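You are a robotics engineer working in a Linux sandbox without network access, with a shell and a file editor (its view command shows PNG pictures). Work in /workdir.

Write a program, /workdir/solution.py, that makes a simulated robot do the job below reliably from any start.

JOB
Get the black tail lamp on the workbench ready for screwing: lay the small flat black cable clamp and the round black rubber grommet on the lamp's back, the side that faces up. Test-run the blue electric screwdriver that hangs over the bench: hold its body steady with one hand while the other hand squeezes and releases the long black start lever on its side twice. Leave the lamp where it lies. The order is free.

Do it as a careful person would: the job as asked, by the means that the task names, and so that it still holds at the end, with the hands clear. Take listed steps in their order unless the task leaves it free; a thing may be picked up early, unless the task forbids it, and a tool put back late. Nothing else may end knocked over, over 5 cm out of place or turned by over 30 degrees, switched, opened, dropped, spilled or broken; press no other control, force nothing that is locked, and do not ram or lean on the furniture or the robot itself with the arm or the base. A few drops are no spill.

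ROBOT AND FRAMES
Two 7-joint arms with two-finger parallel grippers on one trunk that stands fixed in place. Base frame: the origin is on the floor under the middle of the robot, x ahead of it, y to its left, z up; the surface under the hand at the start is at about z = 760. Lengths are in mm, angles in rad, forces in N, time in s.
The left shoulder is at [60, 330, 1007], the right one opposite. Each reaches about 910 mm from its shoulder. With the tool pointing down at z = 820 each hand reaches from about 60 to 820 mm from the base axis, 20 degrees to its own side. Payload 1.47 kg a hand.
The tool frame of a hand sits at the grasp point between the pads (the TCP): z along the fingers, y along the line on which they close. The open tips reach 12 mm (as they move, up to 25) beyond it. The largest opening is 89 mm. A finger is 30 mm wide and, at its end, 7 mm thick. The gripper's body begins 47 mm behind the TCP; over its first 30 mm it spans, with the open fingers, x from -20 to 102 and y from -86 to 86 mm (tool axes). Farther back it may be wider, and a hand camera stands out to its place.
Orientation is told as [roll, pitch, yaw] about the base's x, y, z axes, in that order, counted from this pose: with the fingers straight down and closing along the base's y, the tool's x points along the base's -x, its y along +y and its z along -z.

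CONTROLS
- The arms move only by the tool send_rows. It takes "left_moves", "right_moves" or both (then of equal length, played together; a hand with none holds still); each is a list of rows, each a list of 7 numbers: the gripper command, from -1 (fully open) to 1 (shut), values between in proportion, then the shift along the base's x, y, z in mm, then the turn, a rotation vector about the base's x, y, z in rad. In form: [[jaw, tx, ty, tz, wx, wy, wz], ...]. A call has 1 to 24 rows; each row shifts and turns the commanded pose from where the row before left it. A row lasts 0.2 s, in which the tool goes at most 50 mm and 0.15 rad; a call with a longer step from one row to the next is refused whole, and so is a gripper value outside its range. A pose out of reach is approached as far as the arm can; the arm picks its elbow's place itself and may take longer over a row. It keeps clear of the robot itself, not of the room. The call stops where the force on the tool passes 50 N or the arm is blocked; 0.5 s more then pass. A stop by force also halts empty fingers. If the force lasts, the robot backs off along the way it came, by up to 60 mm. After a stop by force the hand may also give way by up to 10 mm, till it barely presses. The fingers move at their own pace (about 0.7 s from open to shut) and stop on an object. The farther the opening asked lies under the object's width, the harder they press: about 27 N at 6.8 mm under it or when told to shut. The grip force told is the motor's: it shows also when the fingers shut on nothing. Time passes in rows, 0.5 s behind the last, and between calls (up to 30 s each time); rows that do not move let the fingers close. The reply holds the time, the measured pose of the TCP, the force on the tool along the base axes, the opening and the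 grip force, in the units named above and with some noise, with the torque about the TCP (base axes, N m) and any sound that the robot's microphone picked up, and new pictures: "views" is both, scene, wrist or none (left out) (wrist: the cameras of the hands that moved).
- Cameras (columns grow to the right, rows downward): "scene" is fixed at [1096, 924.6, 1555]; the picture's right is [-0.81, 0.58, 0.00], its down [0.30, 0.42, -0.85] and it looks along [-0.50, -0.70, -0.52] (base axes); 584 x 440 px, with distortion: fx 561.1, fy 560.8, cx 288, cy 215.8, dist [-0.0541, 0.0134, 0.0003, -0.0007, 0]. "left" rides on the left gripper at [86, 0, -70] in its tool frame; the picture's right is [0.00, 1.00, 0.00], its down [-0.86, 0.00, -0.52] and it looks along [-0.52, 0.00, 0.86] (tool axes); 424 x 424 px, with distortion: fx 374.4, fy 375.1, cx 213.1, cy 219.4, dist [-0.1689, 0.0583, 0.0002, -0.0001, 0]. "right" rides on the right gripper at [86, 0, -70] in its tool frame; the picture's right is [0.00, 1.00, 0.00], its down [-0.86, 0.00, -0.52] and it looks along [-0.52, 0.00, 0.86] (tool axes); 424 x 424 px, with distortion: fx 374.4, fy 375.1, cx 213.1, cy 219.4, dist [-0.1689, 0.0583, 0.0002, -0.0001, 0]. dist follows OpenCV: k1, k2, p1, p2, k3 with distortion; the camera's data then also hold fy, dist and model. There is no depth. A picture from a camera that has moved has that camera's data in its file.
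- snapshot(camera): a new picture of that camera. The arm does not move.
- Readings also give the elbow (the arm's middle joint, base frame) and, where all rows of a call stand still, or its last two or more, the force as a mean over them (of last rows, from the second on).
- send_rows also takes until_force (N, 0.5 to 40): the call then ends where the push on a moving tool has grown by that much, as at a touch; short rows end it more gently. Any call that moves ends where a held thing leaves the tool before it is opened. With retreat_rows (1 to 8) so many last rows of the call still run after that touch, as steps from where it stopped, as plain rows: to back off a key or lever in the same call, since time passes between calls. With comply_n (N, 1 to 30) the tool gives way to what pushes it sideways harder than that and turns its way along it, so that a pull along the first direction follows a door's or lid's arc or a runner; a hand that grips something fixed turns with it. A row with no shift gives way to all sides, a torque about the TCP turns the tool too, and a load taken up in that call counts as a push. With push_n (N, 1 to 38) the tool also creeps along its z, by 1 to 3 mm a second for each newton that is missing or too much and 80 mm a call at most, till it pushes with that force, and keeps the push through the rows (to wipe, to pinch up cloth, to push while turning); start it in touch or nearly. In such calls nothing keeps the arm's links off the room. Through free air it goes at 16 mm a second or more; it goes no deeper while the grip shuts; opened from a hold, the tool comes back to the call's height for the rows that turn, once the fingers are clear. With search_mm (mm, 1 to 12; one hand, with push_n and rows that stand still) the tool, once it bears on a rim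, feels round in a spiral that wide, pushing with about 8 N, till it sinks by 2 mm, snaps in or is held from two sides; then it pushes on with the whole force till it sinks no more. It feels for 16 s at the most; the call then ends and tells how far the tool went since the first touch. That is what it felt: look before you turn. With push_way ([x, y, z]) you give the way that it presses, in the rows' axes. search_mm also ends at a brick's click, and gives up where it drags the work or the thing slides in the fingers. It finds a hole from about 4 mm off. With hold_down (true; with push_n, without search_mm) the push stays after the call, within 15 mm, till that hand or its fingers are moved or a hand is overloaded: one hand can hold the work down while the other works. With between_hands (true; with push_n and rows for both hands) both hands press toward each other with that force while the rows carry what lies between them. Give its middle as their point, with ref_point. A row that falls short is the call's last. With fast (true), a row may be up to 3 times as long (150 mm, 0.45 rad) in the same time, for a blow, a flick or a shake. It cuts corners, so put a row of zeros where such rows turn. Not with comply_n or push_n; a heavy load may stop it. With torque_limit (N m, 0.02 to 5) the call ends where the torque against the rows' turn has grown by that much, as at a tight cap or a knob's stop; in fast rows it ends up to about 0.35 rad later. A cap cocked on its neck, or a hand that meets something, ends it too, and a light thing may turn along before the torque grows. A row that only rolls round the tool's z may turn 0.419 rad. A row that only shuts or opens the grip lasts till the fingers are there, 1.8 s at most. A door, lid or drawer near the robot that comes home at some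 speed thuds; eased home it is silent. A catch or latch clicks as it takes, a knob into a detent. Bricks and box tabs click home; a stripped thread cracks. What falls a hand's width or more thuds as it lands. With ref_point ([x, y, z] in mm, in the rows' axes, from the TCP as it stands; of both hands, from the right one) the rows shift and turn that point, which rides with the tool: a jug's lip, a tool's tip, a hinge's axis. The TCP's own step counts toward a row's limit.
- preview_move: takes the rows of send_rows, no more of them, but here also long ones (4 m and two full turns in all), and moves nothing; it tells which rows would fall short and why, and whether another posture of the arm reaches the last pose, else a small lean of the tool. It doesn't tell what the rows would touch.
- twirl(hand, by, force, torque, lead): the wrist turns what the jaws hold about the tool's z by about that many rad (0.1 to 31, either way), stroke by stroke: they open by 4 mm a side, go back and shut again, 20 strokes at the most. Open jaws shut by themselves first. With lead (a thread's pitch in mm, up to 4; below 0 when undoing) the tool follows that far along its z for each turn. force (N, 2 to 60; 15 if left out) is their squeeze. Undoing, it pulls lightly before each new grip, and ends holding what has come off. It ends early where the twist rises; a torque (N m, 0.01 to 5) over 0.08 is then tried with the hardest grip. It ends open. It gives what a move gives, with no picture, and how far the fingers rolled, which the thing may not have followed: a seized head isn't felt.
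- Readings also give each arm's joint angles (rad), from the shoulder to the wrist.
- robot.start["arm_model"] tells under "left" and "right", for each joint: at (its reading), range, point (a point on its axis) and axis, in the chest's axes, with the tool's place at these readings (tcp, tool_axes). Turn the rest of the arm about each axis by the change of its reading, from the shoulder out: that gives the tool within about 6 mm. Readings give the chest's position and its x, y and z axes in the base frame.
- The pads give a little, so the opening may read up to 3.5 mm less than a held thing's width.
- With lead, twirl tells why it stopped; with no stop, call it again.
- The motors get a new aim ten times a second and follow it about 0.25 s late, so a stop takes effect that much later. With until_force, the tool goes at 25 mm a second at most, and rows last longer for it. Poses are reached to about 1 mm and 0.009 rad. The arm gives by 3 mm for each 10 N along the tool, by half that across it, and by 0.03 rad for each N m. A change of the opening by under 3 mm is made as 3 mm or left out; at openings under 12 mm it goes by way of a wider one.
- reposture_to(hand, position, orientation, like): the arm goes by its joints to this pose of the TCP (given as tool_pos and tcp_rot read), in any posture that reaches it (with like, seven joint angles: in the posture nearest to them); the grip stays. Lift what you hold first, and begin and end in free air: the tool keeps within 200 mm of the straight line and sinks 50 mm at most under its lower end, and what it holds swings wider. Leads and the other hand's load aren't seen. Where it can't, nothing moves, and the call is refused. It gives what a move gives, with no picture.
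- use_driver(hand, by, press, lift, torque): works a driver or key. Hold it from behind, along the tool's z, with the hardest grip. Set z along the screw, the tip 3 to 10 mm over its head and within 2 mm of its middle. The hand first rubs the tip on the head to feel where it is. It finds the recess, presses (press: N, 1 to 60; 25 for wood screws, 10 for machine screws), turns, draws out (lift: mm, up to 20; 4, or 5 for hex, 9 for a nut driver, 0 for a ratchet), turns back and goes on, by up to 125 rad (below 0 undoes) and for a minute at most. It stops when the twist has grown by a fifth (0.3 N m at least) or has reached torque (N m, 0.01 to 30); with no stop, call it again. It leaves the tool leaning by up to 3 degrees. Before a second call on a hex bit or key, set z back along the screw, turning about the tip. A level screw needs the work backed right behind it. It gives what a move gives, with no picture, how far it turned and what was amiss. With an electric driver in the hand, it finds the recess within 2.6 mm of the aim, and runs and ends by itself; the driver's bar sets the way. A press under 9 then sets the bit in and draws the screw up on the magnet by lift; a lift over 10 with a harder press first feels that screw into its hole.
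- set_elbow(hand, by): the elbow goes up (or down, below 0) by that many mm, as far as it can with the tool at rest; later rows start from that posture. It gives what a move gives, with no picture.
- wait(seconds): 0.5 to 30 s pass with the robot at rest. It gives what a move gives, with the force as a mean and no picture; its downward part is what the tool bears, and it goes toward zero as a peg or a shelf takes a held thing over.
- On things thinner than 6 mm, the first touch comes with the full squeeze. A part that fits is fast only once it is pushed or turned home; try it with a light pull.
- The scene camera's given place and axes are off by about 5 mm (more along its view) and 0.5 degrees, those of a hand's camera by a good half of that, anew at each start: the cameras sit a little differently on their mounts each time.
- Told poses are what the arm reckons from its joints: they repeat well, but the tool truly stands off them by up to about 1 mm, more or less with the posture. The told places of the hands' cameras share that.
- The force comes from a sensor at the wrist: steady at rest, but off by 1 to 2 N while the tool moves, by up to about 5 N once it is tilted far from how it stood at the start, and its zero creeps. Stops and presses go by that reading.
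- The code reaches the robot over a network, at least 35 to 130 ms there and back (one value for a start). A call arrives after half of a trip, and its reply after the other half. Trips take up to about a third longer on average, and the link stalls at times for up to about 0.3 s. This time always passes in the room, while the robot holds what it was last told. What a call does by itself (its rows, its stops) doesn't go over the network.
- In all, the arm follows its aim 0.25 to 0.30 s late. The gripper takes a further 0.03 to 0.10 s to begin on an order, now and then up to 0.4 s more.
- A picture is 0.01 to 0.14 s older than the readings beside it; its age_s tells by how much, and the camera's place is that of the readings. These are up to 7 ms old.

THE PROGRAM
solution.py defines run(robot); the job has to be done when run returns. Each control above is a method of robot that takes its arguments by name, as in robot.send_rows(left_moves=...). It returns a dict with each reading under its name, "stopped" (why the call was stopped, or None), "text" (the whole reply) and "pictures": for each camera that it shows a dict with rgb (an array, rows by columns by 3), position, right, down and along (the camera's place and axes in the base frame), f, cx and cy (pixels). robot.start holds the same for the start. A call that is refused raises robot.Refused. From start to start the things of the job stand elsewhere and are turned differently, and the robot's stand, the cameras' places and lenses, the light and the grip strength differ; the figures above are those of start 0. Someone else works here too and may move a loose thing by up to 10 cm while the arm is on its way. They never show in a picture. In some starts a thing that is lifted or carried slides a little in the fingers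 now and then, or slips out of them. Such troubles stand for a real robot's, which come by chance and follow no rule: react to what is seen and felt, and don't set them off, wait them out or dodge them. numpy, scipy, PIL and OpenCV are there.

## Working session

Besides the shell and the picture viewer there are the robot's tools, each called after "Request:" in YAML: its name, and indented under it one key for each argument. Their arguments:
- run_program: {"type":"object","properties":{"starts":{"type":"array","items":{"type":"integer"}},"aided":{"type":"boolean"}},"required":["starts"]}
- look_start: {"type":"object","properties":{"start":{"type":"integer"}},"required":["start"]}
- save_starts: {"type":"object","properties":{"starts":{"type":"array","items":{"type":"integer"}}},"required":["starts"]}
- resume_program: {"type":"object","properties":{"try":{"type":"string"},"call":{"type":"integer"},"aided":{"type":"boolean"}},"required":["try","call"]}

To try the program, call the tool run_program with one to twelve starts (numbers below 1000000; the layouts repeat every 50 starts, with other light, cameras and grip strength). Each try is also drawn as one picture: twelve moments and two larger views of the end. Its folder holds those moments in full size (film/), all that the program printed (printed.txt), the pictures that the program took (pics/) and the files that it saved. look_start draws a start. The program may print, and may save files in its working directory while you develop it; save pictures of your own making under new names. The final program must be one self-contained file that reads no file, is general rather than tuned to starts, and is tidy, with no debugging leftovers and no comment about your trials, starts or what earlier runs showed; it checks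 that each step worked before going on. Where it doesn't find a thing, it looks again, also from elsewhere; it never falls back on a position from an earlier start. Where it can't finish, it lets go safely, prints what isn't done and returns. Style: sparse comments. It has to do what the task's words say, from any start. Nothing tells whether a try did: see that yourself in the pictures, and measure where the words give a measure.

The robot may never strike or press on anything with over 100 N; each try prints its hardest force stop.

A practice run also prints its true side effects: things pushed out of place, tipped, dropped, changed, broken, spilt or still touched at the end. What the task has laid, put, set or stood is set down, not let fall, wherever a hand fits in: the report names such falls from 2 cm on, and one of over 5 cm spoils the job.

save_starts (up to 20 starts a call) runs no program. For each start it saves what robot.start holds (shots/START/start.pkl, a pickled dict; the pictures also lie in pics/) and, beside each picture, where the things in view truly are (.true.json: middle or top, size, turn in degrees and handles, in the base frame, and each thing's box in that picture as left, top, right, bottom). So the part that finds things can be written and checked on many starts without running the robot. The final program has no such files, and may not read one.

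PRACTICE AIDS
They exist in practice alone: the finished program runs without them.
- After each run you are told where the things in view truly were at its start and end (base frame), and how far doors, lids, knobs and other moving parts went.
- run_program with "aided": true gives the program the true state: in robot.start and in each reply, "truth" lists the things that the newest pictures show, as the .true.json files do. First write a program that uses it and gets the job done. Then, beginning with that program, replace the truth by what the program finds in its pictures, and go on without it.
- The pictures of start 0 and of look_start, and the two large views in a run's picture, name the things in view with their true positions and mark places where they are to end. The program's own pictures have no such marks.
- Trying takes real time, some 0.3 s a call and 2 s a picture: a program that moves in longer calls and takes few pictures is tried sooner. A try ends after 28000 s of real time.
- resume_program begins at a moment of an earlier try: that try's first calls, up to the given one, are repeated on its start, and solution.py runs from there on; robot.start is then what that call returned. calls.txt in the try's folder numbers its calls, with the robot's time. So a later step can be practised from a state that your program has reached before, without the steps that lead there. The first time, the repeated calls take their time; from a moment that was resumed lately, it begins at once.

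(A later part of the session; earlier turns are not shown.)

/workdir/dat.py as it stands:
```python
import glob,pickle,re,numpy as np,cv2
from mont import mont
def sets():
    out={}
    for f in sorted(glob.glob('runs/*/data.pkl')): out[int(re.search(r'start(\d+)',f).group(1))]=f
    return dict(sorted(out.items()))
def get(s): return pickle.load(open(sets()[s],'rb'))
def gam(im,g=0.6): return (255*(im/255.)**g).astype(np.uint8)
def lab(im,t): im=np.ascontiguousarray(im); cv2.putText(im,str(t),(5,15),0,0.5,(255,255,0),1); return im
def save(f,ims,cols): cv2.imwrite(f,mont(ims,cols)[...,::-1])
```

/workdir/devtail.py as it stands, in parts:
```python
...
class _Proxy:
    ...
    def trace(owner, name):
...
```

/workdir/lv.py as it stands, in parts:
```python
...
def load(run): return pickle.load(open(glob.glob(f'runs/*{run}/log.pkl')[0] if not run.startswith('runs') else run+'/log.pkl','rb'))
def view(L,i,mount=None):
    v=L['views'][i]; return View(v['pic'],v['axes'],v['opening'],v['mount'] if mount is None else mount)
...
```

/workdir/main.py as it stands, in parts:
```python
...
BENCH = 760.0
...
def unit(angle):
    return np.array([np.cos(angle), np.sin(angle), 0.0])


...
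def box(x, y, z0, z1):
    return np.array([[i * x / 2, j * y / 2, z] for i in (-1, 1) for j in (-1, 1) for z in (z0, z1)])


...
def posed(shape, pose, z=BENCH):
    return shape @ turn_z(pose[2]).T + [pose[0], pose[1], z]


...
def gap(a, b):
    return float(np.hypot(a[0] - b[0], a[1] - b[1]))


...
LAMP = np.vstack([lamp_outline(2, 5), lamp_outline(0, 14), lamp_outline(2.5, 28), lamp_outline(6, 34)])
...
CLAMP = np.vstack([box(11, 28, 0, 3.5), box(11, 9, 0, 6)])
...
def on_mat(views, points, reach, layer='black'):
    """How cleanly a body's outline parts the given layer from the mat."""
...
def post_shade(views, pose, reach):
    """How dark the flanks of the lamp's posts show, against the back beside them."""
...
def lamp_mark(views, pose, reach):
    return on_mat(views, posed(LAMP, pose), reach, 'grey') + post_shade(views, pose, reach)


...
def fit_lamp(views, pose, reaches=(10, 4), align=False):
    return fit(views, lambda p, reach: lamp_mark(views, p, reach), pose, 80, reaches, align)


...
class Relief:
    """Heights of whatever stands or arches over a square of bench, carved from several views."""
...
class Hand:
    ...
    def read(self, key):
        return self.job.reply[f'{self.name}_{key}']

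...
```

View /workdir/v/a.png

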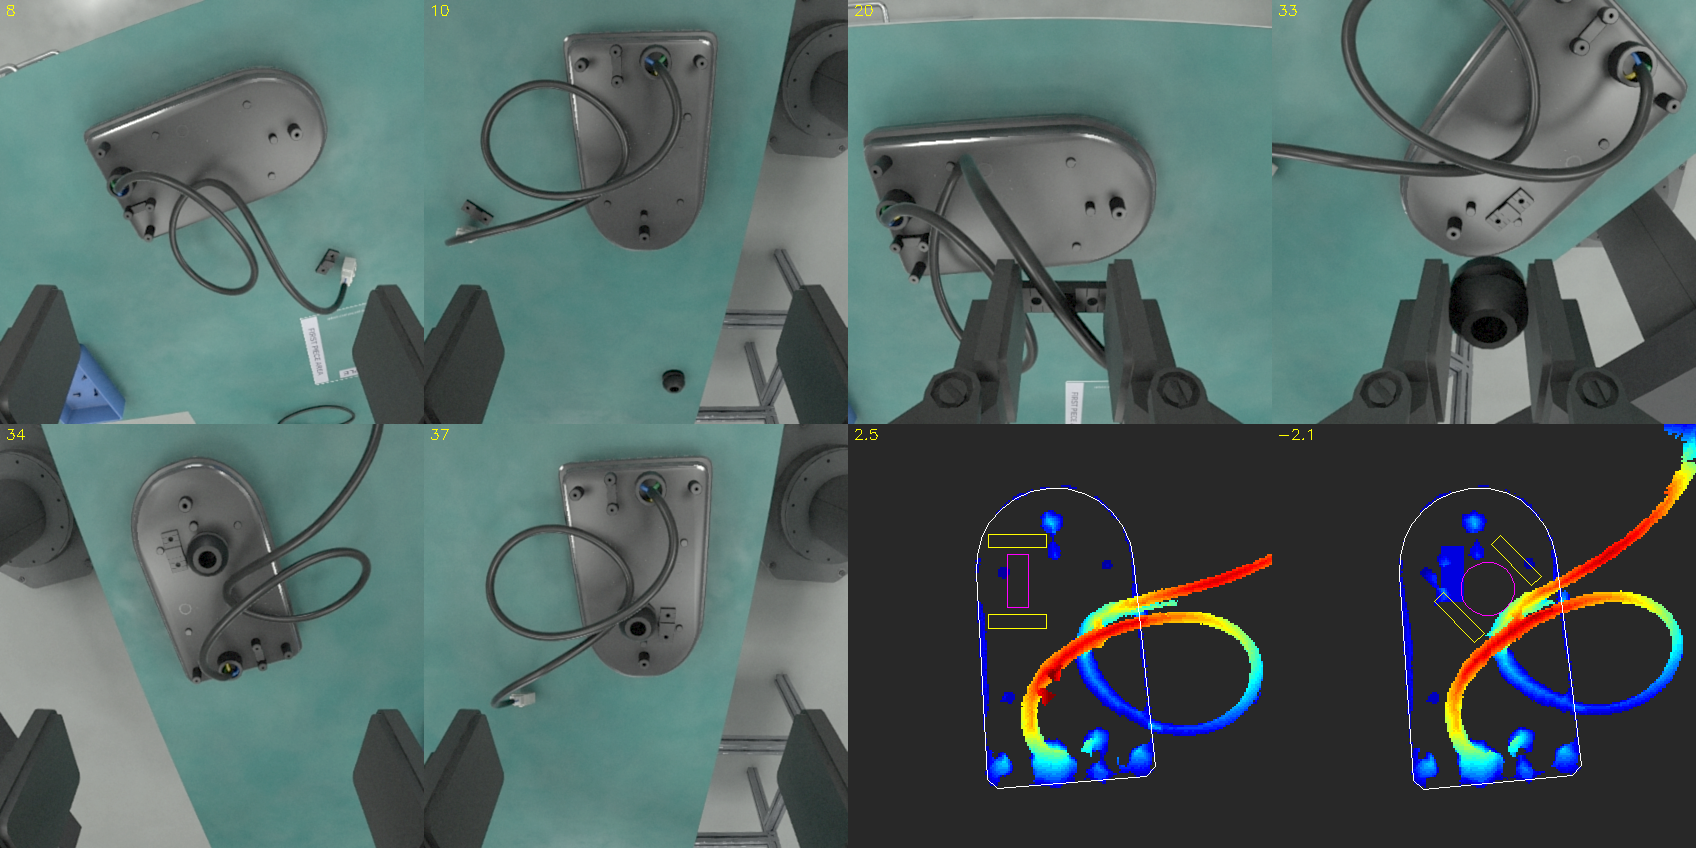

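```bash
cd /workdir && cat > t3.py <<'E'
from lv import *
L=load('008_start3')
vs=[view(L,i,[-1.09,-1.37,0]) for i in (14,15,16,17)]
pose=np.array([638.83, 33.24, 0.95]); lamp=np.array([497.72, -36.37, 3.22])
R=Relief(vs,pose,BENCH+3,lamp)
top=R.top
im=cv2.applyColorMap(np.clip((top-BENCH)*2.5,0,255).astype(np.uint8),cv2.COLORMAP_JET)[...,::-1].copy(); im[top<=0]=40
im=cv2.resize(im,(424,424),interpolation=cv2.INTER_NEAREST); k=424/221
def poly(p,c): cv2.polylines(im,[cv2.convexHull(np.round((p[:,:2]-pose[:2]+110.5)*k).astype(np.int32))],True,c,1)
poly(posed(CLAMP,pose),(255,0,255))
for s in (-1,1): poly(posed(box(30,7,0,0)+[0,s*(21+3.5),0],pose),(255,255,0))
save('v/a.png',[lab(gam(np.array(L['views'][i]['pic']['rgb'])),i) for i in (14,15,16,17,18,19)]+[im[::-1].copy()],4)
E
python t3.py
```

```text
(no output)
```

View /workdir/v/a.png

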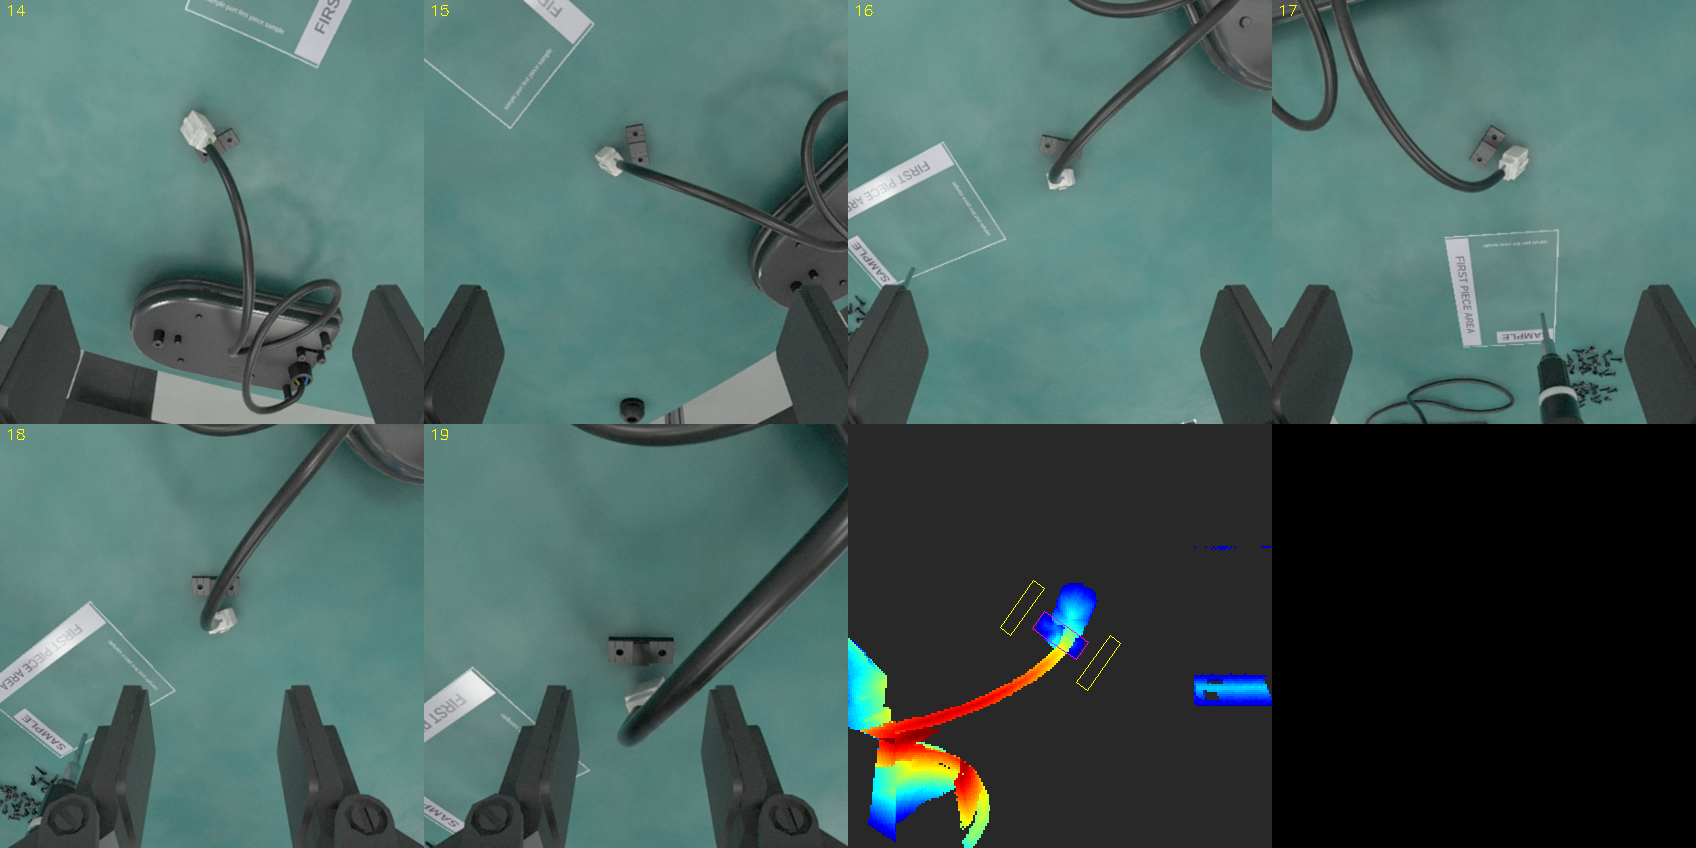

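```bash
cd /workdir && cat > t4.py <<'E'
from lv import *
for r in sorted(glob.glob('runs/00[78]_*')):
    L=load(r); lamp=None
    for e in L['ev']:
        if e[0]=='fit_lamp' and len(e[1])==6: lamp=e[2][0]
        if e[0]=='fit_lamp' and len(e[1])==1:
            v=view(L,e[1][0])
            out=[]
            for d in (8,15,40):
                sc=[(lamp_mark([v],lamp+d*unit(a),3),fit_lamp([v],lamp+d*unit(a),(8,3))[1]) for a in np.arange(6)*1.05]
                out.append('%d: max %.2f mindiff %.2f'%(d,max(s[0] for s in sc),min(s[1]-s[0] for s in sc)))
            print(r[9:],'here %.2f (mat %.2f post %.2f) fit %.2f'%(lamp_mark([v],lamp,3),on_mat([v],posed(LAMP,lamp),3,'grey'),post_shade([v],lamp,3),e[2][1]),out)
E
python t4.py; grep -c click runs/008_*/trace.txt | tr '\n' ' '; grep -h "click" runs/008_*/trace.txt | awk '{print $(NF-2)}' | tr '\n' ' '
```

```text
start0 here 1.29 (mat 0.70 post 0.60) fit 1.30 ['8: max 0.33 mindiff 0.97', '15: max 0.31 mindiff 0.18', '40: max 0.12 mindiff 0.21']
start0 here 1.10 (mat 0.63 post 0.46) fit 1.14 ['8: max 0.50 mindiff 0.64', '15: max 0.33 mindiff 0.17', '40: max 0.15 mindiff 0.01']
start1 here 0.61 (mat 0.18 post 0.44) fit 0.71 ['8: max 0.29 mindiff 0.41', '15: max 0.28 mindiff 0.22', '40: max 0.21 mindiff 0.10']
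start1 here 0.64 (mat 0.38 post 0.27) fit 0.69 ['8: max 0.23 mindiff 0.46', '15: max 0.14 mindiff 0.50', '40: max 0.06 mindiff 0.08']
start1 here 0.41 (mat 0.16 post 0.25) fit 0.52 ['8: max 0.19 mindiff 0.33', '15: max 0.17 mindiff 0.29', '40: max 0.16 mindiff 0.03']
start1 here 0.50 (mat 0.28 post 0.22) fit 0.62 ['8: max 0.33 mindiff 0.29', '15: max 0.16 mindiff 0.34', '40: max 0.09 mindiff 0.02']
start1 here 0.51 (mat 0.26 post 0.25) fit 0.63 ['8: max 0.31 mindiff 0.32', '15: max 0.18 mindiff 0.41', '40: max 0.10 mindiff 0.02']
start12 here 0.73 (mat 0.47 post 0.26) fit 0.92 ['8: max 0.21 mindiff 0.71', '15: max 0.07 mindiff 0.33', '40: max 0.24 mindiff 0.04']
start12 here 0.43 (mat 0.31 post 0.12) fit 0.64 ['8: max 0.35 mindiff 0.20', '15: max 0.05 mindiff 0.42', '40: max 0.10 mindiff 0.01']
start16 here 1.21 (mat 0.60 post 0.61) fit 1.31 ['8: max 0.39 mindiff 0.92', '15: max 0.51 mindiff 0.15', '40: max 0.29 mindiff 0.03']
start16 here 0.82 (mat 0.40 post 0.42) fit 1.07 ['8: max 0.33 mindiff 0.18', '15: max 0.39 mindiff 0.10', '40: max 0.35 mindiff 0.06']
start19 here 1.12 (mat 0.53 post 0.59) fit 1.15 ['8: max 0.51 mindiff 0.28', '15: max 0.71 mindiff 0.08', '40: max 0.24 mindiff 0.15']
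start19 here 0.77 (mat 0.24 post 0.53) fit 0.93 ['8: max 0.52 mindiff 0.41', '15: max 0.50 mindiff 0.08', '40: max 0.18 mindiff 0.14']
start2 here 1.33 (mat 0.72 post 0.62) fit 1.36 ['8: max 0.45 mindiff 0.91', '15: max 0.33 mindiff 0.28', '40: max 0.12 mindiff 0.10']
start2 here 0.82 (mat 0.31 post 0.51) fit 1.29 ['8: max 0.50 mindiff 0.79', '15: max 0.46 mindiff 0.06', '40: max 0.20 mindiff 0.08']
start23 here 0.86 (mat 0.25 post 0.61) fit 0.86 ['8: max 0.42 mindiff 0.45', '15: max 0.36 mindiff 0.07', '40: max 0.34 mindiff 0.04']
start23 here 0.64 (mat 0.14 post 0.50) fit 0.91 ['8: max 0.26 mindiff 0.60', '15: max 0.22 mindiff 0.06', '40: max 0.20 mindiff 0.08']
start25 here 1.08 (mat 0.67 post 0.41) fit 1.17 ['8: max 0.54 mindiff 0.63', '15: max 0.43 mindiff 0.19', '40: max 0.19 mindiff 0.06']
start25 here 0.81 (mat 0.41 post 0.40) fit 1.02 ['8: max 0.47 mindiff 0.55', '15: max 0.45 mindiff 0.11', '40: max 0.12 mindiff 0.13']
start26 here 1.07 (mat 0.42 post 0.65) fit 1.15 ['8: max 0.45 mindiff 0.70', '15: max 0.37 mindiff 0.03', '40: max 0.17 mindiff 0.04']
start26 here 1.08 (mat 0.44 post 0.64) fit 1.12 ['8: max 0.47 mindiff 0.65', '15: max 0.51 mindiff 0.08', '40: max 0.33 mindiff 0.07']
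start3 here 1.09 (mat 0.42 post 0.67) fit 1.17 ['8: max 0.34 mindiff 0.83', '15: max 0.26 mindiff 0.24', '40: max 0.31 mindiff 0.08']
start3 here 0.88 (mat 0.30 post 0.58) fit 1.01 ['8: max 0.42 mindiff 0.59', '15: max 0.27 mindiff 0.06', '40: max 0.31 mindiff 0.15']
start8 here 0.99 (mat 0.48 post 0.52) fit 1.11 ['8: max 0.38 mindiff 0.73', '15: max 0.28 mindiff 0.36', '40: max 0.25 mindiff 0.05']
start8 here 0.63 (mat 0.35 post 0.28) fit 0.68 ['8: max 0.49 mindiff 0.18', '15: max 0.26 mindiff 0.41', '40: max 0.38 mindiff 0.03']
runs/008_start1/trace.txt:2 runs/008_start12/trace.txt:2 runs/008_start16/trace.txt:2 runs/008_start19/trace.txt:2 runs/008_start2/trace.txt:2 runs/008_start23/trace.txt:2 runs/008_start25/trace.txt:2 runs/008_start26/trace.txt:2 runs/008_start3/trace.txt:2 runs/008_start8/trace.txt:2 o32.5 o32.5 o32.4 o32.4 o32.5 o32.5 o32.5 o32.5 o31.9 o31.9 o32.8 o32.8 o32.4 o32.4 o32.0 o32.0 o32.5 o32.5 o31.9 o32.5 
```

Request:
run_program:
  starts: [4,5,6,7,9,10,11,13,14,15,17,18]
  aided: true

```text
start 4: the program ran to its end; ended at 223 s after 119 calls; force stops 0; side effects: none; picture: runs/009_start4/film.png
truly, at the start (base frame, mm): rubber grommet middle [464.0, 210.0, 769.0], turned 112.0 degrees; black tail lamp middle [560.0, 45.0, 784.0], turned 173.0 degrees; black cable clamp middle [568.0, -79.0, 763.0], turned 20.0 degrees; electric screwdriver middle [735.0, 71.0, 944.0], turned -96.0 degrees; driver start lever middle [748.0, 58.0, 927.0], turned to -0.0 degrees (shut 0.0, open 4.0); lamp lead middle [641.0, 12.0, 808.0]; direction switch middle [741.0, 86.0, 971.0], slid to 0.0 (shut 0.0, open 7.0); torque ring middle [734.0, 69.0, 834.0], turned to 90.0 degrees (shut 0.0, open 180.0)
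truly, at the end (base frame, mm): rubber grommet middle [563.0, 67.0, 803.0], turned -127.0 degrees; black tail lamp middle [560.0, 45.0, 784.0], turned 173.0 degrees; black cable clamp middle [581.0, 19.0, 797.0], turned 30.0 degrees; electric screwdriver middle [733.0, 70.0, 944.0], turned -95.0 degrees; driver start lever middle [746.0, 57.0, 926.0], turned to -0.0 degrees (shut 0.0, open 4.0); green start button middle [220.0, 543.0, 767.0], slid to -0.0 (shut 0.0, open 4.0); red stop button middle [165.0, 543.0, 767.0], slid to -0.0 (shut 0.0, open 4.0); belt speed dial middle [95.0, 543.0, 769.0], turned to 0.0 degrees (shut 0.0, open 120.0)
truly, parts that move: driver start lever turns from 0 (shut) to 4 (open) degrees: -0 at the start, -0 to 4 on the way, -0 at the end; direction switch slides from 0 (shut) to 7 (open) mm: 0 at the start, 0 to 0 on the way, 0 at the end; torque ring turns from 0 (shut) to 180 (open) degrees: 90 at the start, 90 to 90 on the way, 90 at the end; driver bit turns from 0 (shut) to 360 (open) degrees: 0 at the start, 0 to 28091.5 on the way, 28091.5 at the end; connector latch turns from 0 (shut) to 4 (open) degrees: -0 at the start, -0 to -0 on the way, -0 at the end; green start button slides from 0 (shut) to 4 (open) mm: -0 at the start, -0 to -0 on the way, -0 at the end; red stop button slides from 0 (shut) to 4 (open) mm: -0 at the start, -0 to -0 on the way, -0 at the end; belt speed dial turns from 0 (shut) to 120 (open) degrees: 0 at the start, 0 to 0 on the way, 0 at the end

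start 5: the program ran to its end; ended at 203 s after 119 calls; force stops 0; side effects: none; picture: runs/009_start5/film.png
truly, at the start (base frame, mm): rubber grommet middle [398.0, 222.0, 769.0], turned 154.0 degrees; black tail lamp middle [429.0, 1.0, 784.0], turned 37.0 degrees; black cable clamp middle [403.0, -167.0, 763.0], turned 28.0 degrees; electric screwdriver middle [733.0, 70.0, 944.0], turned -95.0 degrees; driver start lever middle [747.0, 57.0, 927.0], turned to -0.0 degrees (shut 0.0, open 4.0); lamp lead middle [419.0, 13.0, 812.0]; white connector middle [548.0, 47.0, 775.0], turned -78.0 degrees; blue parts tray middle [685.0, -285.0, 774.0], turned -90.0 degrees
truly, at the end (base frame, mm): rubber grommet middle [404.0, 2.0, 803.0], turned -178.0 degrees; black tail lamp middle [429.0, 1.0, 784.0], turned 37.0 degrees; black cable clamp middle [463.0, -15.0, 797.0], turned 59.0 degrees; electric screwdriver middle [734.0, 70.0, 944.0], turned -96.0 degrees; driver start lever middle [747.0, 57.0, 927.0], turned to -0.0 degrees (shut 0.0, open 4.0); green start button middle [220.0, 543.0, 767.0], slid to -0.0 (shut 0.0, open 4.0); red stop button middle [165.0, 543.0, 767.0], slid to -0.0 (shut 0.0, open 4.0); belt speed dial middle [95.0, 543.0, 769.0], turned to 0.0 degrees (shut 0.0, open 120.0)
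truly, parts that move: driver start lever turns from 0 (shut) to 4 (open) degrees: -0 at the start, -0 to 4 on the way, -0 at the end; direction switch slides from 0 (shut) to 7 (open) mm: 0 at the start, 0 to 0 on the way, 0 at the end; torque ring turns from 0 (shut) to 180 (open) degrees: 90 at the start, 90 to 90 on the way, 90 at the end; driver bit turns from 0 (shut) to 360 (open) degrees: 0 at the start, 0 to 21299.4 on the way, 21299.4 at the end; green start button slides from 0 (shut) to 4 (open) mm: -0 at the start, -0 to -0 on the way, -0 at the end; red stop button slides from 0 (shut) to 4 (open) mm: -0 at the start, -0 to -0 on the way, -0 at the end; belt speed dial turns from 0 (shut) to 120 (open) degrees: 0 at the start, 0 to 0 on the way, 0 at the end; connector latch turns from 0 (shut) to 4 (open) degrees: -0 at the start, -0 to -0 on the way, -0 at the end

start 6: the program ran to its end; ended at 216 s after 118 calls; force stops 0; side effects: none; picture: runs/009_start6/film.png
truly, at the start (base frame, mm): rubber grommet middle [432.0, 320.0, 769.0], turned -60.0 degrees; black tail lamp middle [592.0, -41.0, 784.0], turned -103.0 degrees; black cable clamp middle [468.0, -260.0, 763.0], turned -65.0 degrees; electric screwdriver middle [783.0, 120.0, 944.0], turned -95.0 degrees; driver start lever middle [797.0, 107.0, 927.0], turned to -0.0 degrees (shut 0.0, open 4.0); lamp lead middle [661.0, 15.0, 802.0]; torque ring middle [782.0, 118.0, 834.0], turned to 90.0 degrees (shut 0.0, open 180.0); driver bit middle [782.0, 117.0, 805.0], turned to 0.0 degrees (shut 0.0, open 360.0); white connector middle [687.0, -74.0, 776.0], turned 175.0 degrees
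truly, at the end (base frame, mm): rubber grommet middle [572.0, -38.0, 803.0], turned -62.0 degrees; black tail lamp middle [592.0, -41.0, 784.0], turned -103.0 degrees; black cable clamp middle [627.0, -30.0, 797.0], turned -90.0 degrees; electric screwdriver middle [784.0, 121.0, 944.0], turned -96.0 degrees; driver start lever middle [798.0, 108.0, 926.0], turned to -0.0 degrees (shut 0.0, open 4.0); green start button middle [270.0, 593.0, 767.0], slid to -0.0 (shut 0.0, open 4.0); red stop button middle [215.0, 593.0, 767.0], slid to -0.0 (shut 0.0, open 4.0); belt speed dial middle [145.0, 593.0, 769.0], turned to 0.0 degrees (shut 0.0, open 120.0)
truly, parts that move: driver start lever turns from 0 (shut) to 4 (open) degrees: -0 at the start, -0 to 4 on the way, -0 at the end; torque ring turns from 0 (shut) to 180 (open) degrees: 90 at the start, 90 to 90 on the way, 90 at the end; driver bit turns from 0 (shut) to 360 (open) degrees: 0 at the start, 0 to 21418.5 on the way, 21418.5 at the end; direction switch slides from 0 (shut) to 7 (open) mm: 0 at the start, 0 to 0 on the way, 0 at the end; green start button slides from 0 (shut) to 4 (open) mm: -0 at the start, -0 to -0 on the way, -0 at the end; red stop button slides from 0 (shut) to 4 (open) mm: -0 at the start, -0 to -0 on the way, -0 at the end; connector latch turns from 0 (shut) to 4 (open) degrees: -0 at the start, -0 to -0 on the way, -0 at the end; feeder switch turns from -12 (shut) to 12 (open) degrees: -12 at the start, -12 to -12 on the way, -12 at the end

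start 7: the program ran to its end; ended at 221 s after 119 calls; force stops 0; side effects: none; picture: runs/009_start7/film.png
truly, at the start (base frame, mm): rubber grommet middle [434.0, 347.0, 769.0], turned 137.0 degrees; black tail lamp middle [497.0, -107.0, 784.0], turned -83.0 degrees; black cable clamp middle [379.0, -160.0, 763.0], turned 127.0 degrees; electric screwdriver middle [733.0, 120.0, 944.0], turned -95.0 degrees; driver start lever middle [747.0, 107.0, 927.0], turned to -0.0 degrees (shut 0.0, open 4.0); lamp lead middle [559.0, -39.0, 812.0]; black screw middle [650.0, -220.0, 766.0], turned 0.0 degrees; black screw middle [680.0, -248.0, 766.0], turned -33.0 degrees; blue parts tray middle [685.0, -235.0, 774.0], turned -90.0 degrees; black screw middle [710.0, -220.0, 766.0], turned 75.0 degrees; black screw middle [710.0, -248.0, 766.0], turned -176.0 degrees; yellow parts tray middle [685.0, -335.0, 774.0], turned -90.0 degrees; white connector middle [569.0, 93.0, 776.0], turned 31.0 degrees; direction switch middle [739.0, 136.0, 971.0], slid to 0.0 (shut 0.0, open 7.0)
truly, at the end (base frame, mm): rubber grommet middle [485.0, -123.0, 803.0], turned -172.0 degrees; black tail lamp middle [497.0, -107.0, 784.0], turned -83.0 degrees; black cable clamp middle [484.0, -91.0, 797.0], turned -90.0 degrees; electric screwdriver middle [733.0, 120.0, 944.0], turned -95.0 degrees; driver start lever middle [747.0, 108.0, 926.0], turned to -0.0 degrees (shut 0.0, open 4.0); green start button middle [220.0, 593.0, 767.0], slid to -0.0 (shut 0.0, open 4.0); red stop button middle [165.0, 593.0, 767.0], slid to -0.0 (shut 0.0, open 4.0); belt speed dial middle [95.0, 593.0, 769.0], turned to 0.0 degrees (shut 0.0, open 120.0)
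truly, parts that move: driver start lever turns from 0 (shut) to 4 (open) degrees: -0 at the start, -0 to 4 on the way, -0 at the end; direction switch slides from 0 (shut) to 7 (open) mm: 0 at the start, 0 to 0 on the way, 0 at the end; torque ring turns from 0 (shut) to 180 (open) degrees: 90 at the start, 90 to 90 on the way, 90 at the end; connector latch turns from 0 (shut) to 4 (open) degrees: -0 at the start, -0 to -0 on the way, -0 at the end; driver bit turns from 0 (shut) to 360 (open) degrees: 0 at the start, 0 to 21537.7 on the way, 21537.7 at the end; green start button slides from 0 (shut) to 4 (open) mm: -0 at the start, -0 to -0 on the way, -0 at the end; red stop button slides from 0 (shut) to 4 (open) mm: -0 at the start, -0 to -0 on the way, -0 at the end; belt speed dial turns from 0 (shut) to 120 (open) degrees: 0 at the start, 0 to 0 on the way, 0 at the end

start 9: the program ran to its end; ended at 213 s after 117 calls; force stops 0; side effects: none; picture: runs/009_start9/film.png
truly, at the start (base frame, mm): rubber grommet middle [468.0, 153.0, 769.0], turned -75.0 degrees; black tail lamp middle [523.0, -76.0, 784.0], turned 8.0 degrees; black cable clamp middle [545.0, -328.0, 763.0], turned -66.0 degrees; electric screwdriver middle [783.0, 120.0, 944.0], turned -95.0 degrees; driver start lever middle [797.0, 108.0, 927.0], turned to -0.0 degrees (shut 0.0, open 4.0); lamp lead middle [515.0, -23.0, 802.0]; white connector middle [661.0, 21.0, 776.0], turned -75.0 degrees
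truly, at the end (base frame, mm): rubber grommet middle [498.0, -57.0, 803.0], turned 76.0 degrees; black tail lamp middle [523.0, -76.0, 784.0], turned 8.0 degrees; black cable clamp middle [538.0, -92.0, 797.0], turned -135.0 degrees; electric screwdriver middle [782.0, 120.0, 944.0], turned -95.0 degrees; driver start lever middle [795.0, 107.0, 926.0], turned to -0.0 degrees (shut 0.0, open 4.0); green start button middle [270.0, 593.0, 767.0], slid to -0.0 (shut 0.0, open 4.0); red stop button middle [215.0, 593.0, 767.0], slid to -0.0 (shut 0.0, open 4.0); belt speed dial middle [145.0, 593.0, 769.0], turned to 0.0 degrees (shut 0.0, open 120.0)
truly, parts that move: driver start lever turns from 0 (shut) to 4 (open) degrees: -0 at the start, -0 to 4 on the way, -0 at the end; torque ring turns from 0 (shut) to 180 (open) degrees: 90 at the start, 90 to 90 on the way, 90 at the end; direction switch slides from 0 (shut) to 7 (open) mm: 0 at the start, 0 to 0 on the way, 0 at the end; driver bit turns from 0 (shut) to 360 (open) degrees: 0 at the start, 0 to 22610.1 on the way, 22610.1 at the end; green start button slides from 0 (shut) to 4 (open) mm: -0 at the start, -0 to -0 on the way, -0 at the end; red stop button slides from 0 (shut) to 4 (open) mm: -0 at the start, -0 to -0 on the way, -0 at the end; belt speed dial turns from 0 (shut) to 120 (open) degrees: 0 at the start, 0 to 0 on the way, 0 at the end; blue test button slides from 0 (shut) to 4 (open) mm: -0 at the start, -0 to -0 on the way, -0 at the end

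start 10: the program ran to its end; ended at 204 s after 117 calls; force stops 0; side effects: none; picture: runs/009_start10/film.png
truly, at the start (base frame, mm): rubber grommet middle [419.0, 306.0, 769.0], turned -154.0 degrees; black tail lamp middle [598.0, 197.0, 784.0], turned -43.0 degrees; black cable clamp middle [446.0, -168.0, 763.0], turned -180.0 degrees; electric screwdriver middle [733.0, 70.0, 944.0], turned -95.0 degrees; driver start lever middle [747.0, 57.0, 927.0], turned to -0.0 degrees (shut 0.0, open 4.0); direction switch middle [739.0, 86.0, 971.0], slid to 0.0 (shut 0.0, open 7.0)
truly, at the end (base frame, mm): rubber grommet middle [590.0, 186.0, 803.0], turned -101.0 degrees; black tail lamp middle [598.0, 197.0, 784.0], turned -43.0 degrees; black cable clamp middle [605.0, 216.0, 797.0], turned -120.0 degrees; electric screwdriver middle [733.0, 70.0, 944.0], turned -95.0 degrees; driver start lever middle [746.0, 57.0, 927.0], turned to -0.0 degrees (shut 0.0, open 4.0); green start button middle [220.0, 543.0, 767.0], slid to -0.0 (shut 0.0, open 4.0); red stop button middle [165.0, 543.0, 767.0], slid to -0.0 (shut 0.0, open 4.0); belt speed dial middle [95.0, 543.0, 769.0], turned to 0.0 degrees (shut 0.0, open 120.0)
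truly, parts that move: driver start lever turns from 0 (shut) to 4 (open) degrees: -0 at the start, -0 to 4 on the way, -0 at the end; direction switch slides from 0 (shut) to 7 (open) mm: 0 at the start, 0 to 0 on the way, 0 at the end; torque ring turns from 0 (shut) to 180 (open) degrees: 90 at the start, 90 to 90 on the way, 90 at the end; driver bit turns from 0 (shut) to 360 (open) degrees: 0 at the start, 0 to 21895.2 on the way, 21895.2 at the end; tool drawer slides from 0 (shut) to 270 (open) mm: 0 at the start, 0 to 0 on the way, 0 at the end; blue test button slides from 0 (shut) to 4 (open) mm: -0 at the start, -0 to -0 on the way, -0 at the end; green start button slides from 0 (shut) to 4 (open) mm: -0 at the start, -0 to -0 on the way, -0 at the end; red stop button slides from 0 (shut) to 4 (open) mm: -0 at the start, -0 to -0 on the way, -0 at the end

start 11: the program ran to its end; ended at 205 s after 118 calls; force stops 0; side effects: none; picture: runs/009_start11/film.png
truly, at the start (base frame, mm): rubber grommet middle [505.0, 307.0, 769.0], turned 147.0 degrees; black tail lamp middle [542.0, -52.0, 784.0], turned -113.0 degrees; black cable clamp middle [347.0, -96.0, 763.0], turned 27.0 degrees; electric screwdriver middle [683.0, 70.0, 944.0], turned -95.0 degrees; driver start lever middle [697.0, 57.0, 927.0], turned to -0.0 degrees (shut 0.0, open 4.0); direction switch middle [689.0, 86.0, 971.0], slid to 0.0 (shut 0.0, open 7.0); round foam pad middle [547.0, 407.0, 762.0], turned -102.0 degrees; connector latch middle [614.0, 86.0, 776.0], turned to -0.0 degrees (shut 0.0, open 4.0); round foam pad middle [564.0, 407.0, 762.0], turned -102.0 degrees; round foam pad middle [547.0, 424.0, 762.0], turned -102.0 degrees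; white connector middle [621.0, 86.0, 777.0], turned 86.0 degrees; round foam pad middle [581.0, 407.0, 762.0], turned -102.0 degrees; round foam pad middle [564.0, 424.0, 762.0], turned -102.0 degrees; torque ring middle [682.0, 68.0, 834.0], turned to 90.0 degrees (shut 0.0, open 180.0); round foam pad middle [547.0, 441.0, 762.0], turned -102.0 degrees; round foam pad middle [581.0, 424.0, 762.0], turned -102.0 degrees
truly, at the end (base frame, mm): rubber grommet middle [534.0, -28.0, 803.0], turned 134.0 degrees; black tail lamp middle [542.0, -52.0, 784.0], turned -113.0 degrees; black cable clamp middle [532.0, -65.0, 797.0], turned -105.0 degrees; electric screwdriver middle [683.0, 70.0, 944.0], turned -95.0 degrees; driver start lever middle [696.0, 57.0, 926.0], turned to -0.0 degrees (shut 0.0, open 4.0); blue test button middle [617.0, -555.0, 816.0], slid to -0.0 (shut 0.0, open 4.0); tester switch middle [613.0, -600.0, 814.0], turned to -12.0 degrees (shut -12.0, open 12.0)
truly, parts that move: driver start lever turns from 0 (shut) to 4 (open) degrees: -0 at the start, -0 to 4 on the way, -0 at the end; direction switch slides from 0 (shut) to 7 (open) mm: 0 at the start, 0 to 0 on the way, 0 at the end; connector latch turns from 0 (shut) to 4 (open) degrees: -0 at the start, -0 to -0 on the way, -0 at the end; torque ring turns from 0 (shut) to 180 (open) degrees: 90 at the start, 90 to 90 on the way, 90 at the end; driver bit turns from 0 (shut) to 360 (open) degrees: 0 at the start, 0 to 21537.7 on the way, 21537.7 at the end; tool drawer slides from 0 (shut) to 270 (open) mm: 0 at the start, 0 to 0 on the way, 0 at the end; blue test button slides from 0 (shut) to 4 (open) mm: -0 at the start, -0 to -0 on the way, -0 at the end; tester switch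 turns from -12 (shut) to 12 (open) degrees: -12 at the start, -12 to -12 on the way, -12 at the end

start 13: the program ran to its end; ended at 218 s after 117 calls; force stops 0; side effects: none; picture: runs/009_start13/film.png
truly, at the start (base frame, mm): rubber grommet middle [411.0, 238.0, 769.0], turned 102.0 degrees; black tail lamp middle [465.0, -26.0, 784.0], turned -145.0 degrees; black cable clamp middle [529.0, -364.0, 763.0], turned -58.0 degrees; electric screwdriver middle [733.0, 70.0, 944.0], turned -95.0 degrees; driver start lever middle [747.0, 58.0, 927.0], turned to -0.0 degrees (shut 0.0, open 4.0); lamp lead middle [534.0, -9.0, 822.0]; white connector middle [620.0, 86.0, 775.0], turned -9.0 degrees; torque ring middle [732.0, 68.0, 834.0], turned to 90.0 degrees (shut 0.0, open 180.0)
truly, at the end (base frame, mm): rubber grommet middle [459.0, 2.0, 803.0], turned -103.0 degrees; black tail lamp middle [465.0, -26.0, 784.0], turned -145.0 degrees; black cable clamp middle [451.0, -33.0, 797.0], turned -120.0 degrees; electric screwdriver middle [732.0, 70.0, 944.0], turned -95.0 degrees; driver start lever middle [745.0, 57.0, 926.0], turned to -0.0 degrees (shut 0.0, open 4.0); green start button middle [220.0, 543.0, 767.0], slid to -0.0 (shut 0.0, open 4.0); red stop button middle [165.0, 543.0, 767.0], slid to -0.0 (shut 0.0, open 4.0); belt speed dial middle [95.0, 543.0, 769.0], turned to 0.0 degrees (shut 0.0, open 120.0)
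truly, parts that move: driver start lever turns from 0 (shut) to 4 (open) degrees: -0 at the start, -0 to 4 on the way, -0 at the end; torque ring turns from 0 (shut) to 180 (open) degrees: 90 at the start, 90 to 90 on the way, 90 at the end; direction switch slides from 0 (shut) to 7 (open) mm: 0 at the start, 0 to 0 on the way, 0 at the end; driver bit turns from 0 (shut) to 360 (open) degrees: 0 at the start, 0 to 26423.3 on the way, 26423.3 at the end; green start button slides from 0 (shut) to 4 (open) mm: -0 at the start, -0 to -0 on the way, -0 at the end; connector latch turns from 0 (shut) to 4 (open) degrees: -0 at the start, -0 to -0 on the way, -0 at the end; red stop button slides from 0 (shut) to 4 (open) mm: -0 at the start, -0 to -0 on the way, -0 at the end; belt speed dial turns from 0 (shut) to 120 (open) degrees: 0 at the start, 0 to 0 on the way, 0 at the end

start 14: the program ran to its end; ended at 212 s after 118 calls; force stops 0; side effects: none; picture: runs/009_start14/film.png
truly, at the start (base frame, mm): rubber grommet middle [552.0, 278.0, 769.0], turned 82.0 degrees; black tail lamp middle [602.0, -81.0, 784.0], turned 5.0 degrees; black cable clamp middle [584.0, -212.0, 763.0], turned -162.0 degrees; electric screwdriver middle [733.0, 70.0, 944.0], turned -95.0 degrees; driver start lever middle [747.0, 57.0, 927.0], turned to -0.0 degrees (shut 0.0, open 4.0); direction switch middle [739.0, 86.0, 971.0], slid to 0.0 (shut 0.0, open 7.0)
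truly, at the end (base frame, mm): rubber grommet middle [602.0, -95.0, 803.0], turned 167.0 degrees; black tail lamp middle [602.0, -81.0, 784.0], turned 5.0 degrees; black cable clamp middle [594.0, -64.0, 797.0], turned 105.0 degrees; electric screwdriver middle [733.0, 70.0, 944.0], turned -95.0 degrees; driver start lever middle [747.0, 57.0, 927.0], turned to -0.0 degrees (shut 0.0, open 4.0)
truly, parts that move: driver start lever turns from 0 (shut) to 4 (open) degrees: -0 at the start, -0 to 4 on the way, -0 at the end; direction switch slides from 0 (shut) to 7 (open) mm: 0 at the start, 0 to 0 on the way, 0 at the end; torque ring turns from 0 (shut) to 180 (open) degrees: 90 at the start, 90 to 90 on the way, 90 at the end; driver bit turns from 0 (shut) to 360 (open) degrees: 0 at the start, 0 to 21656.9 on the way, 21656.9 at the end; connector latch turns from 0 (shut) to 4 (open) degrees: -0 at the start, -0 to -0 on the way, -0 at the end; red main switch turns from 0 (shut) to 90 (open) degrees: 90 at the start, 90 to 90 on the way, 90 at the end; blue test button slides from 0 (shut) to 4 (open) mm: -0 at the start, -0 to -0 on the way, -0 at the end; tool drawer slides from 0 (shut) to 270 (open) mm: 0 at the start, 0 to 0 on the way, 0 at the end

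start 15: the program ran to its end; ended at 215 s after 118 calls; force stops 0; side effects: none; picture: runs/009_start15/film.png
truly, at the start (base frame, mm): rubber grommet middle [589.0, 75.0, 769.0], turned -163.0 degrees; black tail lamp middle [461.0, 160.0, 784.0], turned 172.0 degrees; black cable clamp middle [577.0, -259.0, 763.0], turned -40.0 degrees; electric screwdriver middle [733.0, 70.0, 944.0], turned -95.0 degrees; driver start lever middle [747.0, 57.0, 927.0], turned to -0.0 degrees (shut 0.0, open 4.0); lamp lead middle [495.0, 121.0, 804.0]; white connector middle [385.0, 72.0, 776.0], turned 116.0 degrees; connector latch middle [379.0, 69.0, 775.0], turned to -0.0 degrees (shut 0.0, open 4.0); direction switch middle [739.0, 86.0, 971.0], slid to 0.0 (shut 0.0, open 7.0); round foam pad middle [597.0, 407.0, 762.0], turned -102.0 degrees; round foam pad middle [597.0, 424.0, 762.0], turned -102.0 degrees; round foam pad middle [614.0, 407.0, 762.0], turned -102.0 degrees; round foam pad middle [597.0, 441.0, 762.0], turned -102.0 degrees; round foam pad middle [614.0, 424.0, 762.0], turned -102.0 degrees; round foam pad middle [631.0, 407.0, 762.0], turned -102.0 degrees; round foam pad middle [614.0, 441.0, 762.0], turned -102.0 degrees
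truly, at the end (base frame, mm): rubber grommet middle [479.0, 142.0, 803.0], turned -20.0 degrees; black tail lamp middle [461.0, 160.0, 784.0], turned 172.0 degrees; black cable clamp middle [452.0, 209.0, 797.0], turned -180.0 degrees; electric screwdriver middle [733.0, 71.0, 944.0], turned -95.0 degrees; driver start lever middle [747.0, 58.0, 926.0], turned to -0.0 degrees (shut 0.0, open 4.0); green start button middle [220.0, 543.0, 767.0], slid to -0.0 (shut 0.0, open 4.0); red stop button middle [165.0, 543.0, 767.0], slid to -0.0 (shut 0.0, open 4.0); belt speed dial middle [95.0, 543.0, 769.0], turned to 0.0 degrees (shut 0.0, open 120.0)
truly, parts that move: driver start lever turns from 0 (shut) to 4 (open) degrees: -0 at the start, -0 to 4 on the way, -0 at the end; connector latch turns from 0 (shut) to 4 (open) degrees: -0 at the start, -0 to -0 on the way, -0 at the end; direction switch slides from 0 (shut) to 7 (open) mm: 0 at the start, 0 to 0 on the way, 0 at the end; torque ring turns from 0 (shut) to 180 (open) degrees: 90 at the start, 90 to 90 on the way, 90 at the end; driver bit turns from 0 (shut) to 360 (open) degrees: 0 at the start, 0 to 20763.2 on the way, 20763.2 at the end; green start button slides from 0 (shut) to 4 (open) mm: -0 at the start, -0 to -0 on the way, -0 at the end; red stop button slides from 0 (shut) to 4 (open) mm: -0 at the start, -0 to -0 on the way, -0 at the end; belt speed dial turns from 0 (shut) to 120 (open) degrees: 0 at the start, 0 to 0 on the way, 0 at the end

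start 17: the program ran to its end; ended at 206 s after 119 calls; force stops 0; side effects: none; picture: runs/009_start17/film.png
truly, at the start (base frame, mm): rubber grommet middle [435.0, 251.0, 769.0], turned 95.0 degrees; black tail lamp middle [417.0, 7.0, 784.0], turned -159.0 degrees; black cable clamp middle [455.0, -115.0, 763.0], turned -122.0 degrees; electric screwdriver middle [733.0, 120.0, 944.0], turned -95.0 degrees; driver start lever middle [747.0, 107.0, 927.0], turned to -0.0 degrees (shut 0.0, open 4.0); lamp lead middle [481.0, 20.0, 820.0]; white connector middle [572.0, 117.0, 775.0], turned -10.0 degrees; blue parts tray middle [685.0, -235.0, 774.0], turned -90.0 degrees
truly, at the end (base frame, mm): rubber grommet middle [397.0, 1.0, 803.0], turned -127.0 degrees; black tail lamp middle [417.0, 7.0, 784.0], turned -159.0 degrees; black cable clamp middle [419.0, 29.0, 797.0], turned 60.0 degrees; electric screwdriver middle [734.0, 121.0, 944.0], turned -95.0 degrees; driver start lever middle [747.0, 108.0, 927.0], turned to -0.0 degrees (shut 0.0, open 4.0); green start button middle [220.0, 593.0, 767.0], slid to -0.0 (shut 0.0, open 4.0); red stop button middle [165.0, 593.0, 767.0], slid to -0.0 (shut 0.0, open 4.0); belt speed dial middle [95.0, 593.0, 769.0], turned to 0.0 degrees (shut 0.0, open 120.0)
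truly, parts that move: driver start lever turns from 0 (shut) to 4 (open) degrees: -0 at the start, -0 to 4 on the way, -0 at the end; torque ring turns from 0 (shut) to 180 (open) degrees: 90 at the start, 90 to 90 on the way, 90 at the end; connector latch turns from 0 (shut) to 4 (open) degrees: -0 at the start, -0 to -0 on the way, -0 at the end; direction switch slides from 0 (shut) to 7 (open) mm: 0 at the start, 0 to 0 on the way, 0 at the end; driver bit turns from 0 (shut) to 360 (open) degrees: 0 at the start, 0 to 20465.3 on the way, 20465.3 at the end; belt speed dial turns from 0 (shut) to 120 (open) degrees: 0 at the start, 0 to 0 on the way, 0 at the end; tool drawer slides from 0 (shut) to 270 (open) mm: 0 at the start, 0 to 0 on the way, 0 at the end; green start button slides from 0 (shut) to 4 (open) mm: -0 at the start, -0 to -0 on the way, -0 at the end

start 18: the program ran to its end; ended at 214 s after 119 calls; force stops 0; side effects: none; picture: runs/009_start18/film.png
truly, at the start (base frame, mm): rubber grommet middle [584.0, 286.0, 769.0], turned 63.0 degrees; black tail lamp middle [414.0, -18.0, 784.0], turned -91.0 degrees; black cable clamp middle [493.0, -365.0, 763.0], turned -45.0 degrees; electric screwdriver middle [733.0, 70.0, 944.0], turned -95.0 degrees; driver start lever middle [747.0, 57.0, 927.0], turned to -0.0 degrees (shut 0.0, open 4.0); lamp lead middle [530.0, 27.0, 815.0]
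truly, at the end (base frame, mm): rubber grommet middle [406.0, -30.0, 803.0], turned 101.0 degrees; black tail lamp middle [414.0, -18.0, 784.0], turned -91.0 degrees; black cable clamp middle [416.0, 3.0, 797.0], turned -90.0 degrees; electric screwdriver middle [733.0, 70.0, 945.0], turned -95.0 degrees; driver start lever middle [747.0, 58.0, 927.0], turned to -0.0 degrees (shut 0.0, open 4.0); green start button middle [220.0, 543.0, 767.0], slid to -0.0 (shut 0.0, open 4.0); red stop button middle [165.0, 543.0, 767.0], slid to -0.0 (shut 0.0, open 4.0); belt speed dial middle [95.0, 543.0, 769.0], turned to 0.0 degrees (shut 0.0, open 120.0)
truly, parts that move: driver start lever turns from 0 (shut) to 4 (open) degrees: -0 at the start, -0 to 4 on the way, -0 at the end; direction switch slides from 0 (shut) to 7 (open) mm: 0 at the start, 0 to 0 on the way, 0 at the end; torque ring turns from 0 (shut) to 180 (open) degrees: 90 at the start, 90 to 90 on the way, 90 at the end; driver bit turns from 0 (shut) to 360 (open) degrees: 0 at the start, 0 to 22967.6 on the way, 22967.6 at the end; green start button slides from 0 (shut) to 4 (open) mm: -0 at the start, -0 to -0 on the way, -0 at the end; connector latch turns from 0 (shut) to 4 (open) degrees: -0 at the start, -0 to -0 on the way, -0 at the end; red stop button slides from 0 (shut) to 4 (open) mm: -0 at the start, -0 to -0 on the way, -0 at the end; belt speed dial turns from 0 (shut) to 120 (open) degrees: 0 at the start, 0 to 0 on the way, 0 at the end
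```

```bash
cd /workdir && cat > rs.py <<'E'
"""rs.py glob: one line per run"""
import sys,re
from lv import *
def nums(s): return [float(x) for x in re.findall(r'-?\d+\.?\d*',s)]
for r in sorted(sum((glob.glob(f'runs/{p}*') for p in sys.argv[1:]),[]),key=lambda r:(r[:8],int(r.split('start')[1]))):
    try: L=load(r)
    except Exception: continue
    tr=open(r+'/trace.txt').read().split('\n')
    rooms=[nums(l)[-1] for l in tr if l.startswith('plan_grip') and 'RAISED' not in l]
    spots=[e for e in L['ev'] if e[0]=='spot']
    T=L['truth']; errs=[]
    for e in spots:
        c=posed(e[5],e[3][0]).mean(0); n='black cable clamp' if len(e[5])==16 else 'rubber grommet'
        if n in T: errs.append(round(gap(c,T[n]['centre']),1))
    tilt=[T[n]['tilt'] for n in ('black cable clamp','rubber grommet') if n in T]
    F=[max(map(abs,nums(re.search(r'F\[.*?\]',l).group(0))[:2])) for l in tr if ' uf2.5' in l]
    odd=[l.strip()[:90] for l in tr if 'RAISED' in l or ('stopped' in l and ' uf- ' in l) or 'thud' in l]
    back=[nums(l)[-1] for l in tr if l.startswith('on_back') and 'RAISED' not in l]
    print(r[5:],'room',np.round(rooms).astype(int).tolist(),'mark',[round(float(e[3][1])) for e in spots],'err',errs,'tilt',tilt,'F',F,back,odd[:2] or '')
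E
python rs.py 007 008 009
```

```text
007_start0 room [10, 14] mark [9, 9] err [0.2, 0.4] tilt [0, 0] F [0.3, 0.5] [] 
008_start1 room [53, 14] mark [4, 8, 7, 7, 7] err [0.8, 1.1, 1.4, 3.2, 1.3] tilt [0, 0] F [0.3] [] ["put RAISED Trouble('no free place for the rubber grommet on the lamp')", '#142 t247.1 l n3 uf- p[380.3, 140.5, 910.2] F[-0.1, 0.0, 0.1] o34.3 g0.1  thud']
008_start2 room [10, 14] mark [7, 5] err [1.6, 1.8] tilt [0, 0] F [0.2, 0.2] [] 
008_start3 room [8, 15] mark [3, -2] err [4.5, 0.9] tilt [0, 0] F [1.8, 0.3] [] ['#67 t117.4 l n5 uf- p[483.1, -32.3, 970.7] F[-0.2, 0.1, -0.5] o88.8 g0.1  thud']
008_start8 room [10, 9] mark [6, 5] err [1.1, 1.1] tilt [0, 0] F [0.9, 0.0] [] 
008_start12 room [14, 14] mark [9, 9] err [1.2, 0.3] tilt [0, 0] F [0.0, 0.2] [] 
008_start16 room [10, 14] mark [6, 6] err [0.5, 0.9] tilt [0, 0] F [0.4, 0.2] [] 
008_start19 room [12, 14] mark [4, 3] err [0.7, 1.2] tilt [0, 0] F [0.4, 0.5] [] 
008_start23 room [9, 14] mark [3, 2] err [1.1, 2.2] tilt [0, 0] F [0.6, 0.2] [] 
008_start25 room [10, 15] mark [8, 8] err [0.6, 0.6] tilt [0, 0] F [0.1, 0.4] [] 
008_start26 room [11, 15] mark [4, 4] err [0.7, 0.1] tilt [0, 0] F [0.4, 1.2] [] 
009_start4 room [15, 14] mark [5, 6] err [1.1, 1.2] tilt [0, 0] F [0.4, 0.5] [] 
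009_start5 room [28, 14] mark [2, 6] err [1.1, 0.6] tilt [0, 0] F [0.3, 0.4] [] 
009_start6 room [47, 14] mark [4, 7] err [1.2, 1.2] tilt [0, 0] F [0.5, 0.3] [] 
009_start7 room [7, 14] mark [6, 5] err [1.7, 0.7] tilt [0, 0] F [0.0, 0.2] [] 
009_start9 room [50, 14] mark [3, 4] err [0.4, 0.5] tilt [0, 0] F [0.8, 0.2] [] 
009_start10 room [54, 14] mark [9, 10] err [1.2, 1.0] tilt [0, 0] F [0.2, 0.2] [] 
009_start11 room [27, 14] mark [7, 4] err [0.9, 0.5] tilt [0, 0] F [0.4, 0.6] [] 
009_start13 room [58, 15] mark [4, 4] err [1.0, 0.6] tilt [0, 0] F [0.6, 0.5] [] 
009_start14 room [27, 15] mark [9, 9] err [1.3, 0.7] tilt [0, 0] F [0.3, 0.1] [] 
009_start15 room [17, 8] mark [2, 7] err [0.6, 1.1] tilt [0, 0] F [0.3, 0.0] [] 
009_start17 room [11, 15] mark [5, 4] err [1.3, 1.1] tilt [0, 0] F [0.1, 0.4] [] 
009_start18 room [50, 15] mark [7, 6] err [0.5, 1.5] tilt [0, 0] F [0.7, 0.2] [] 
```

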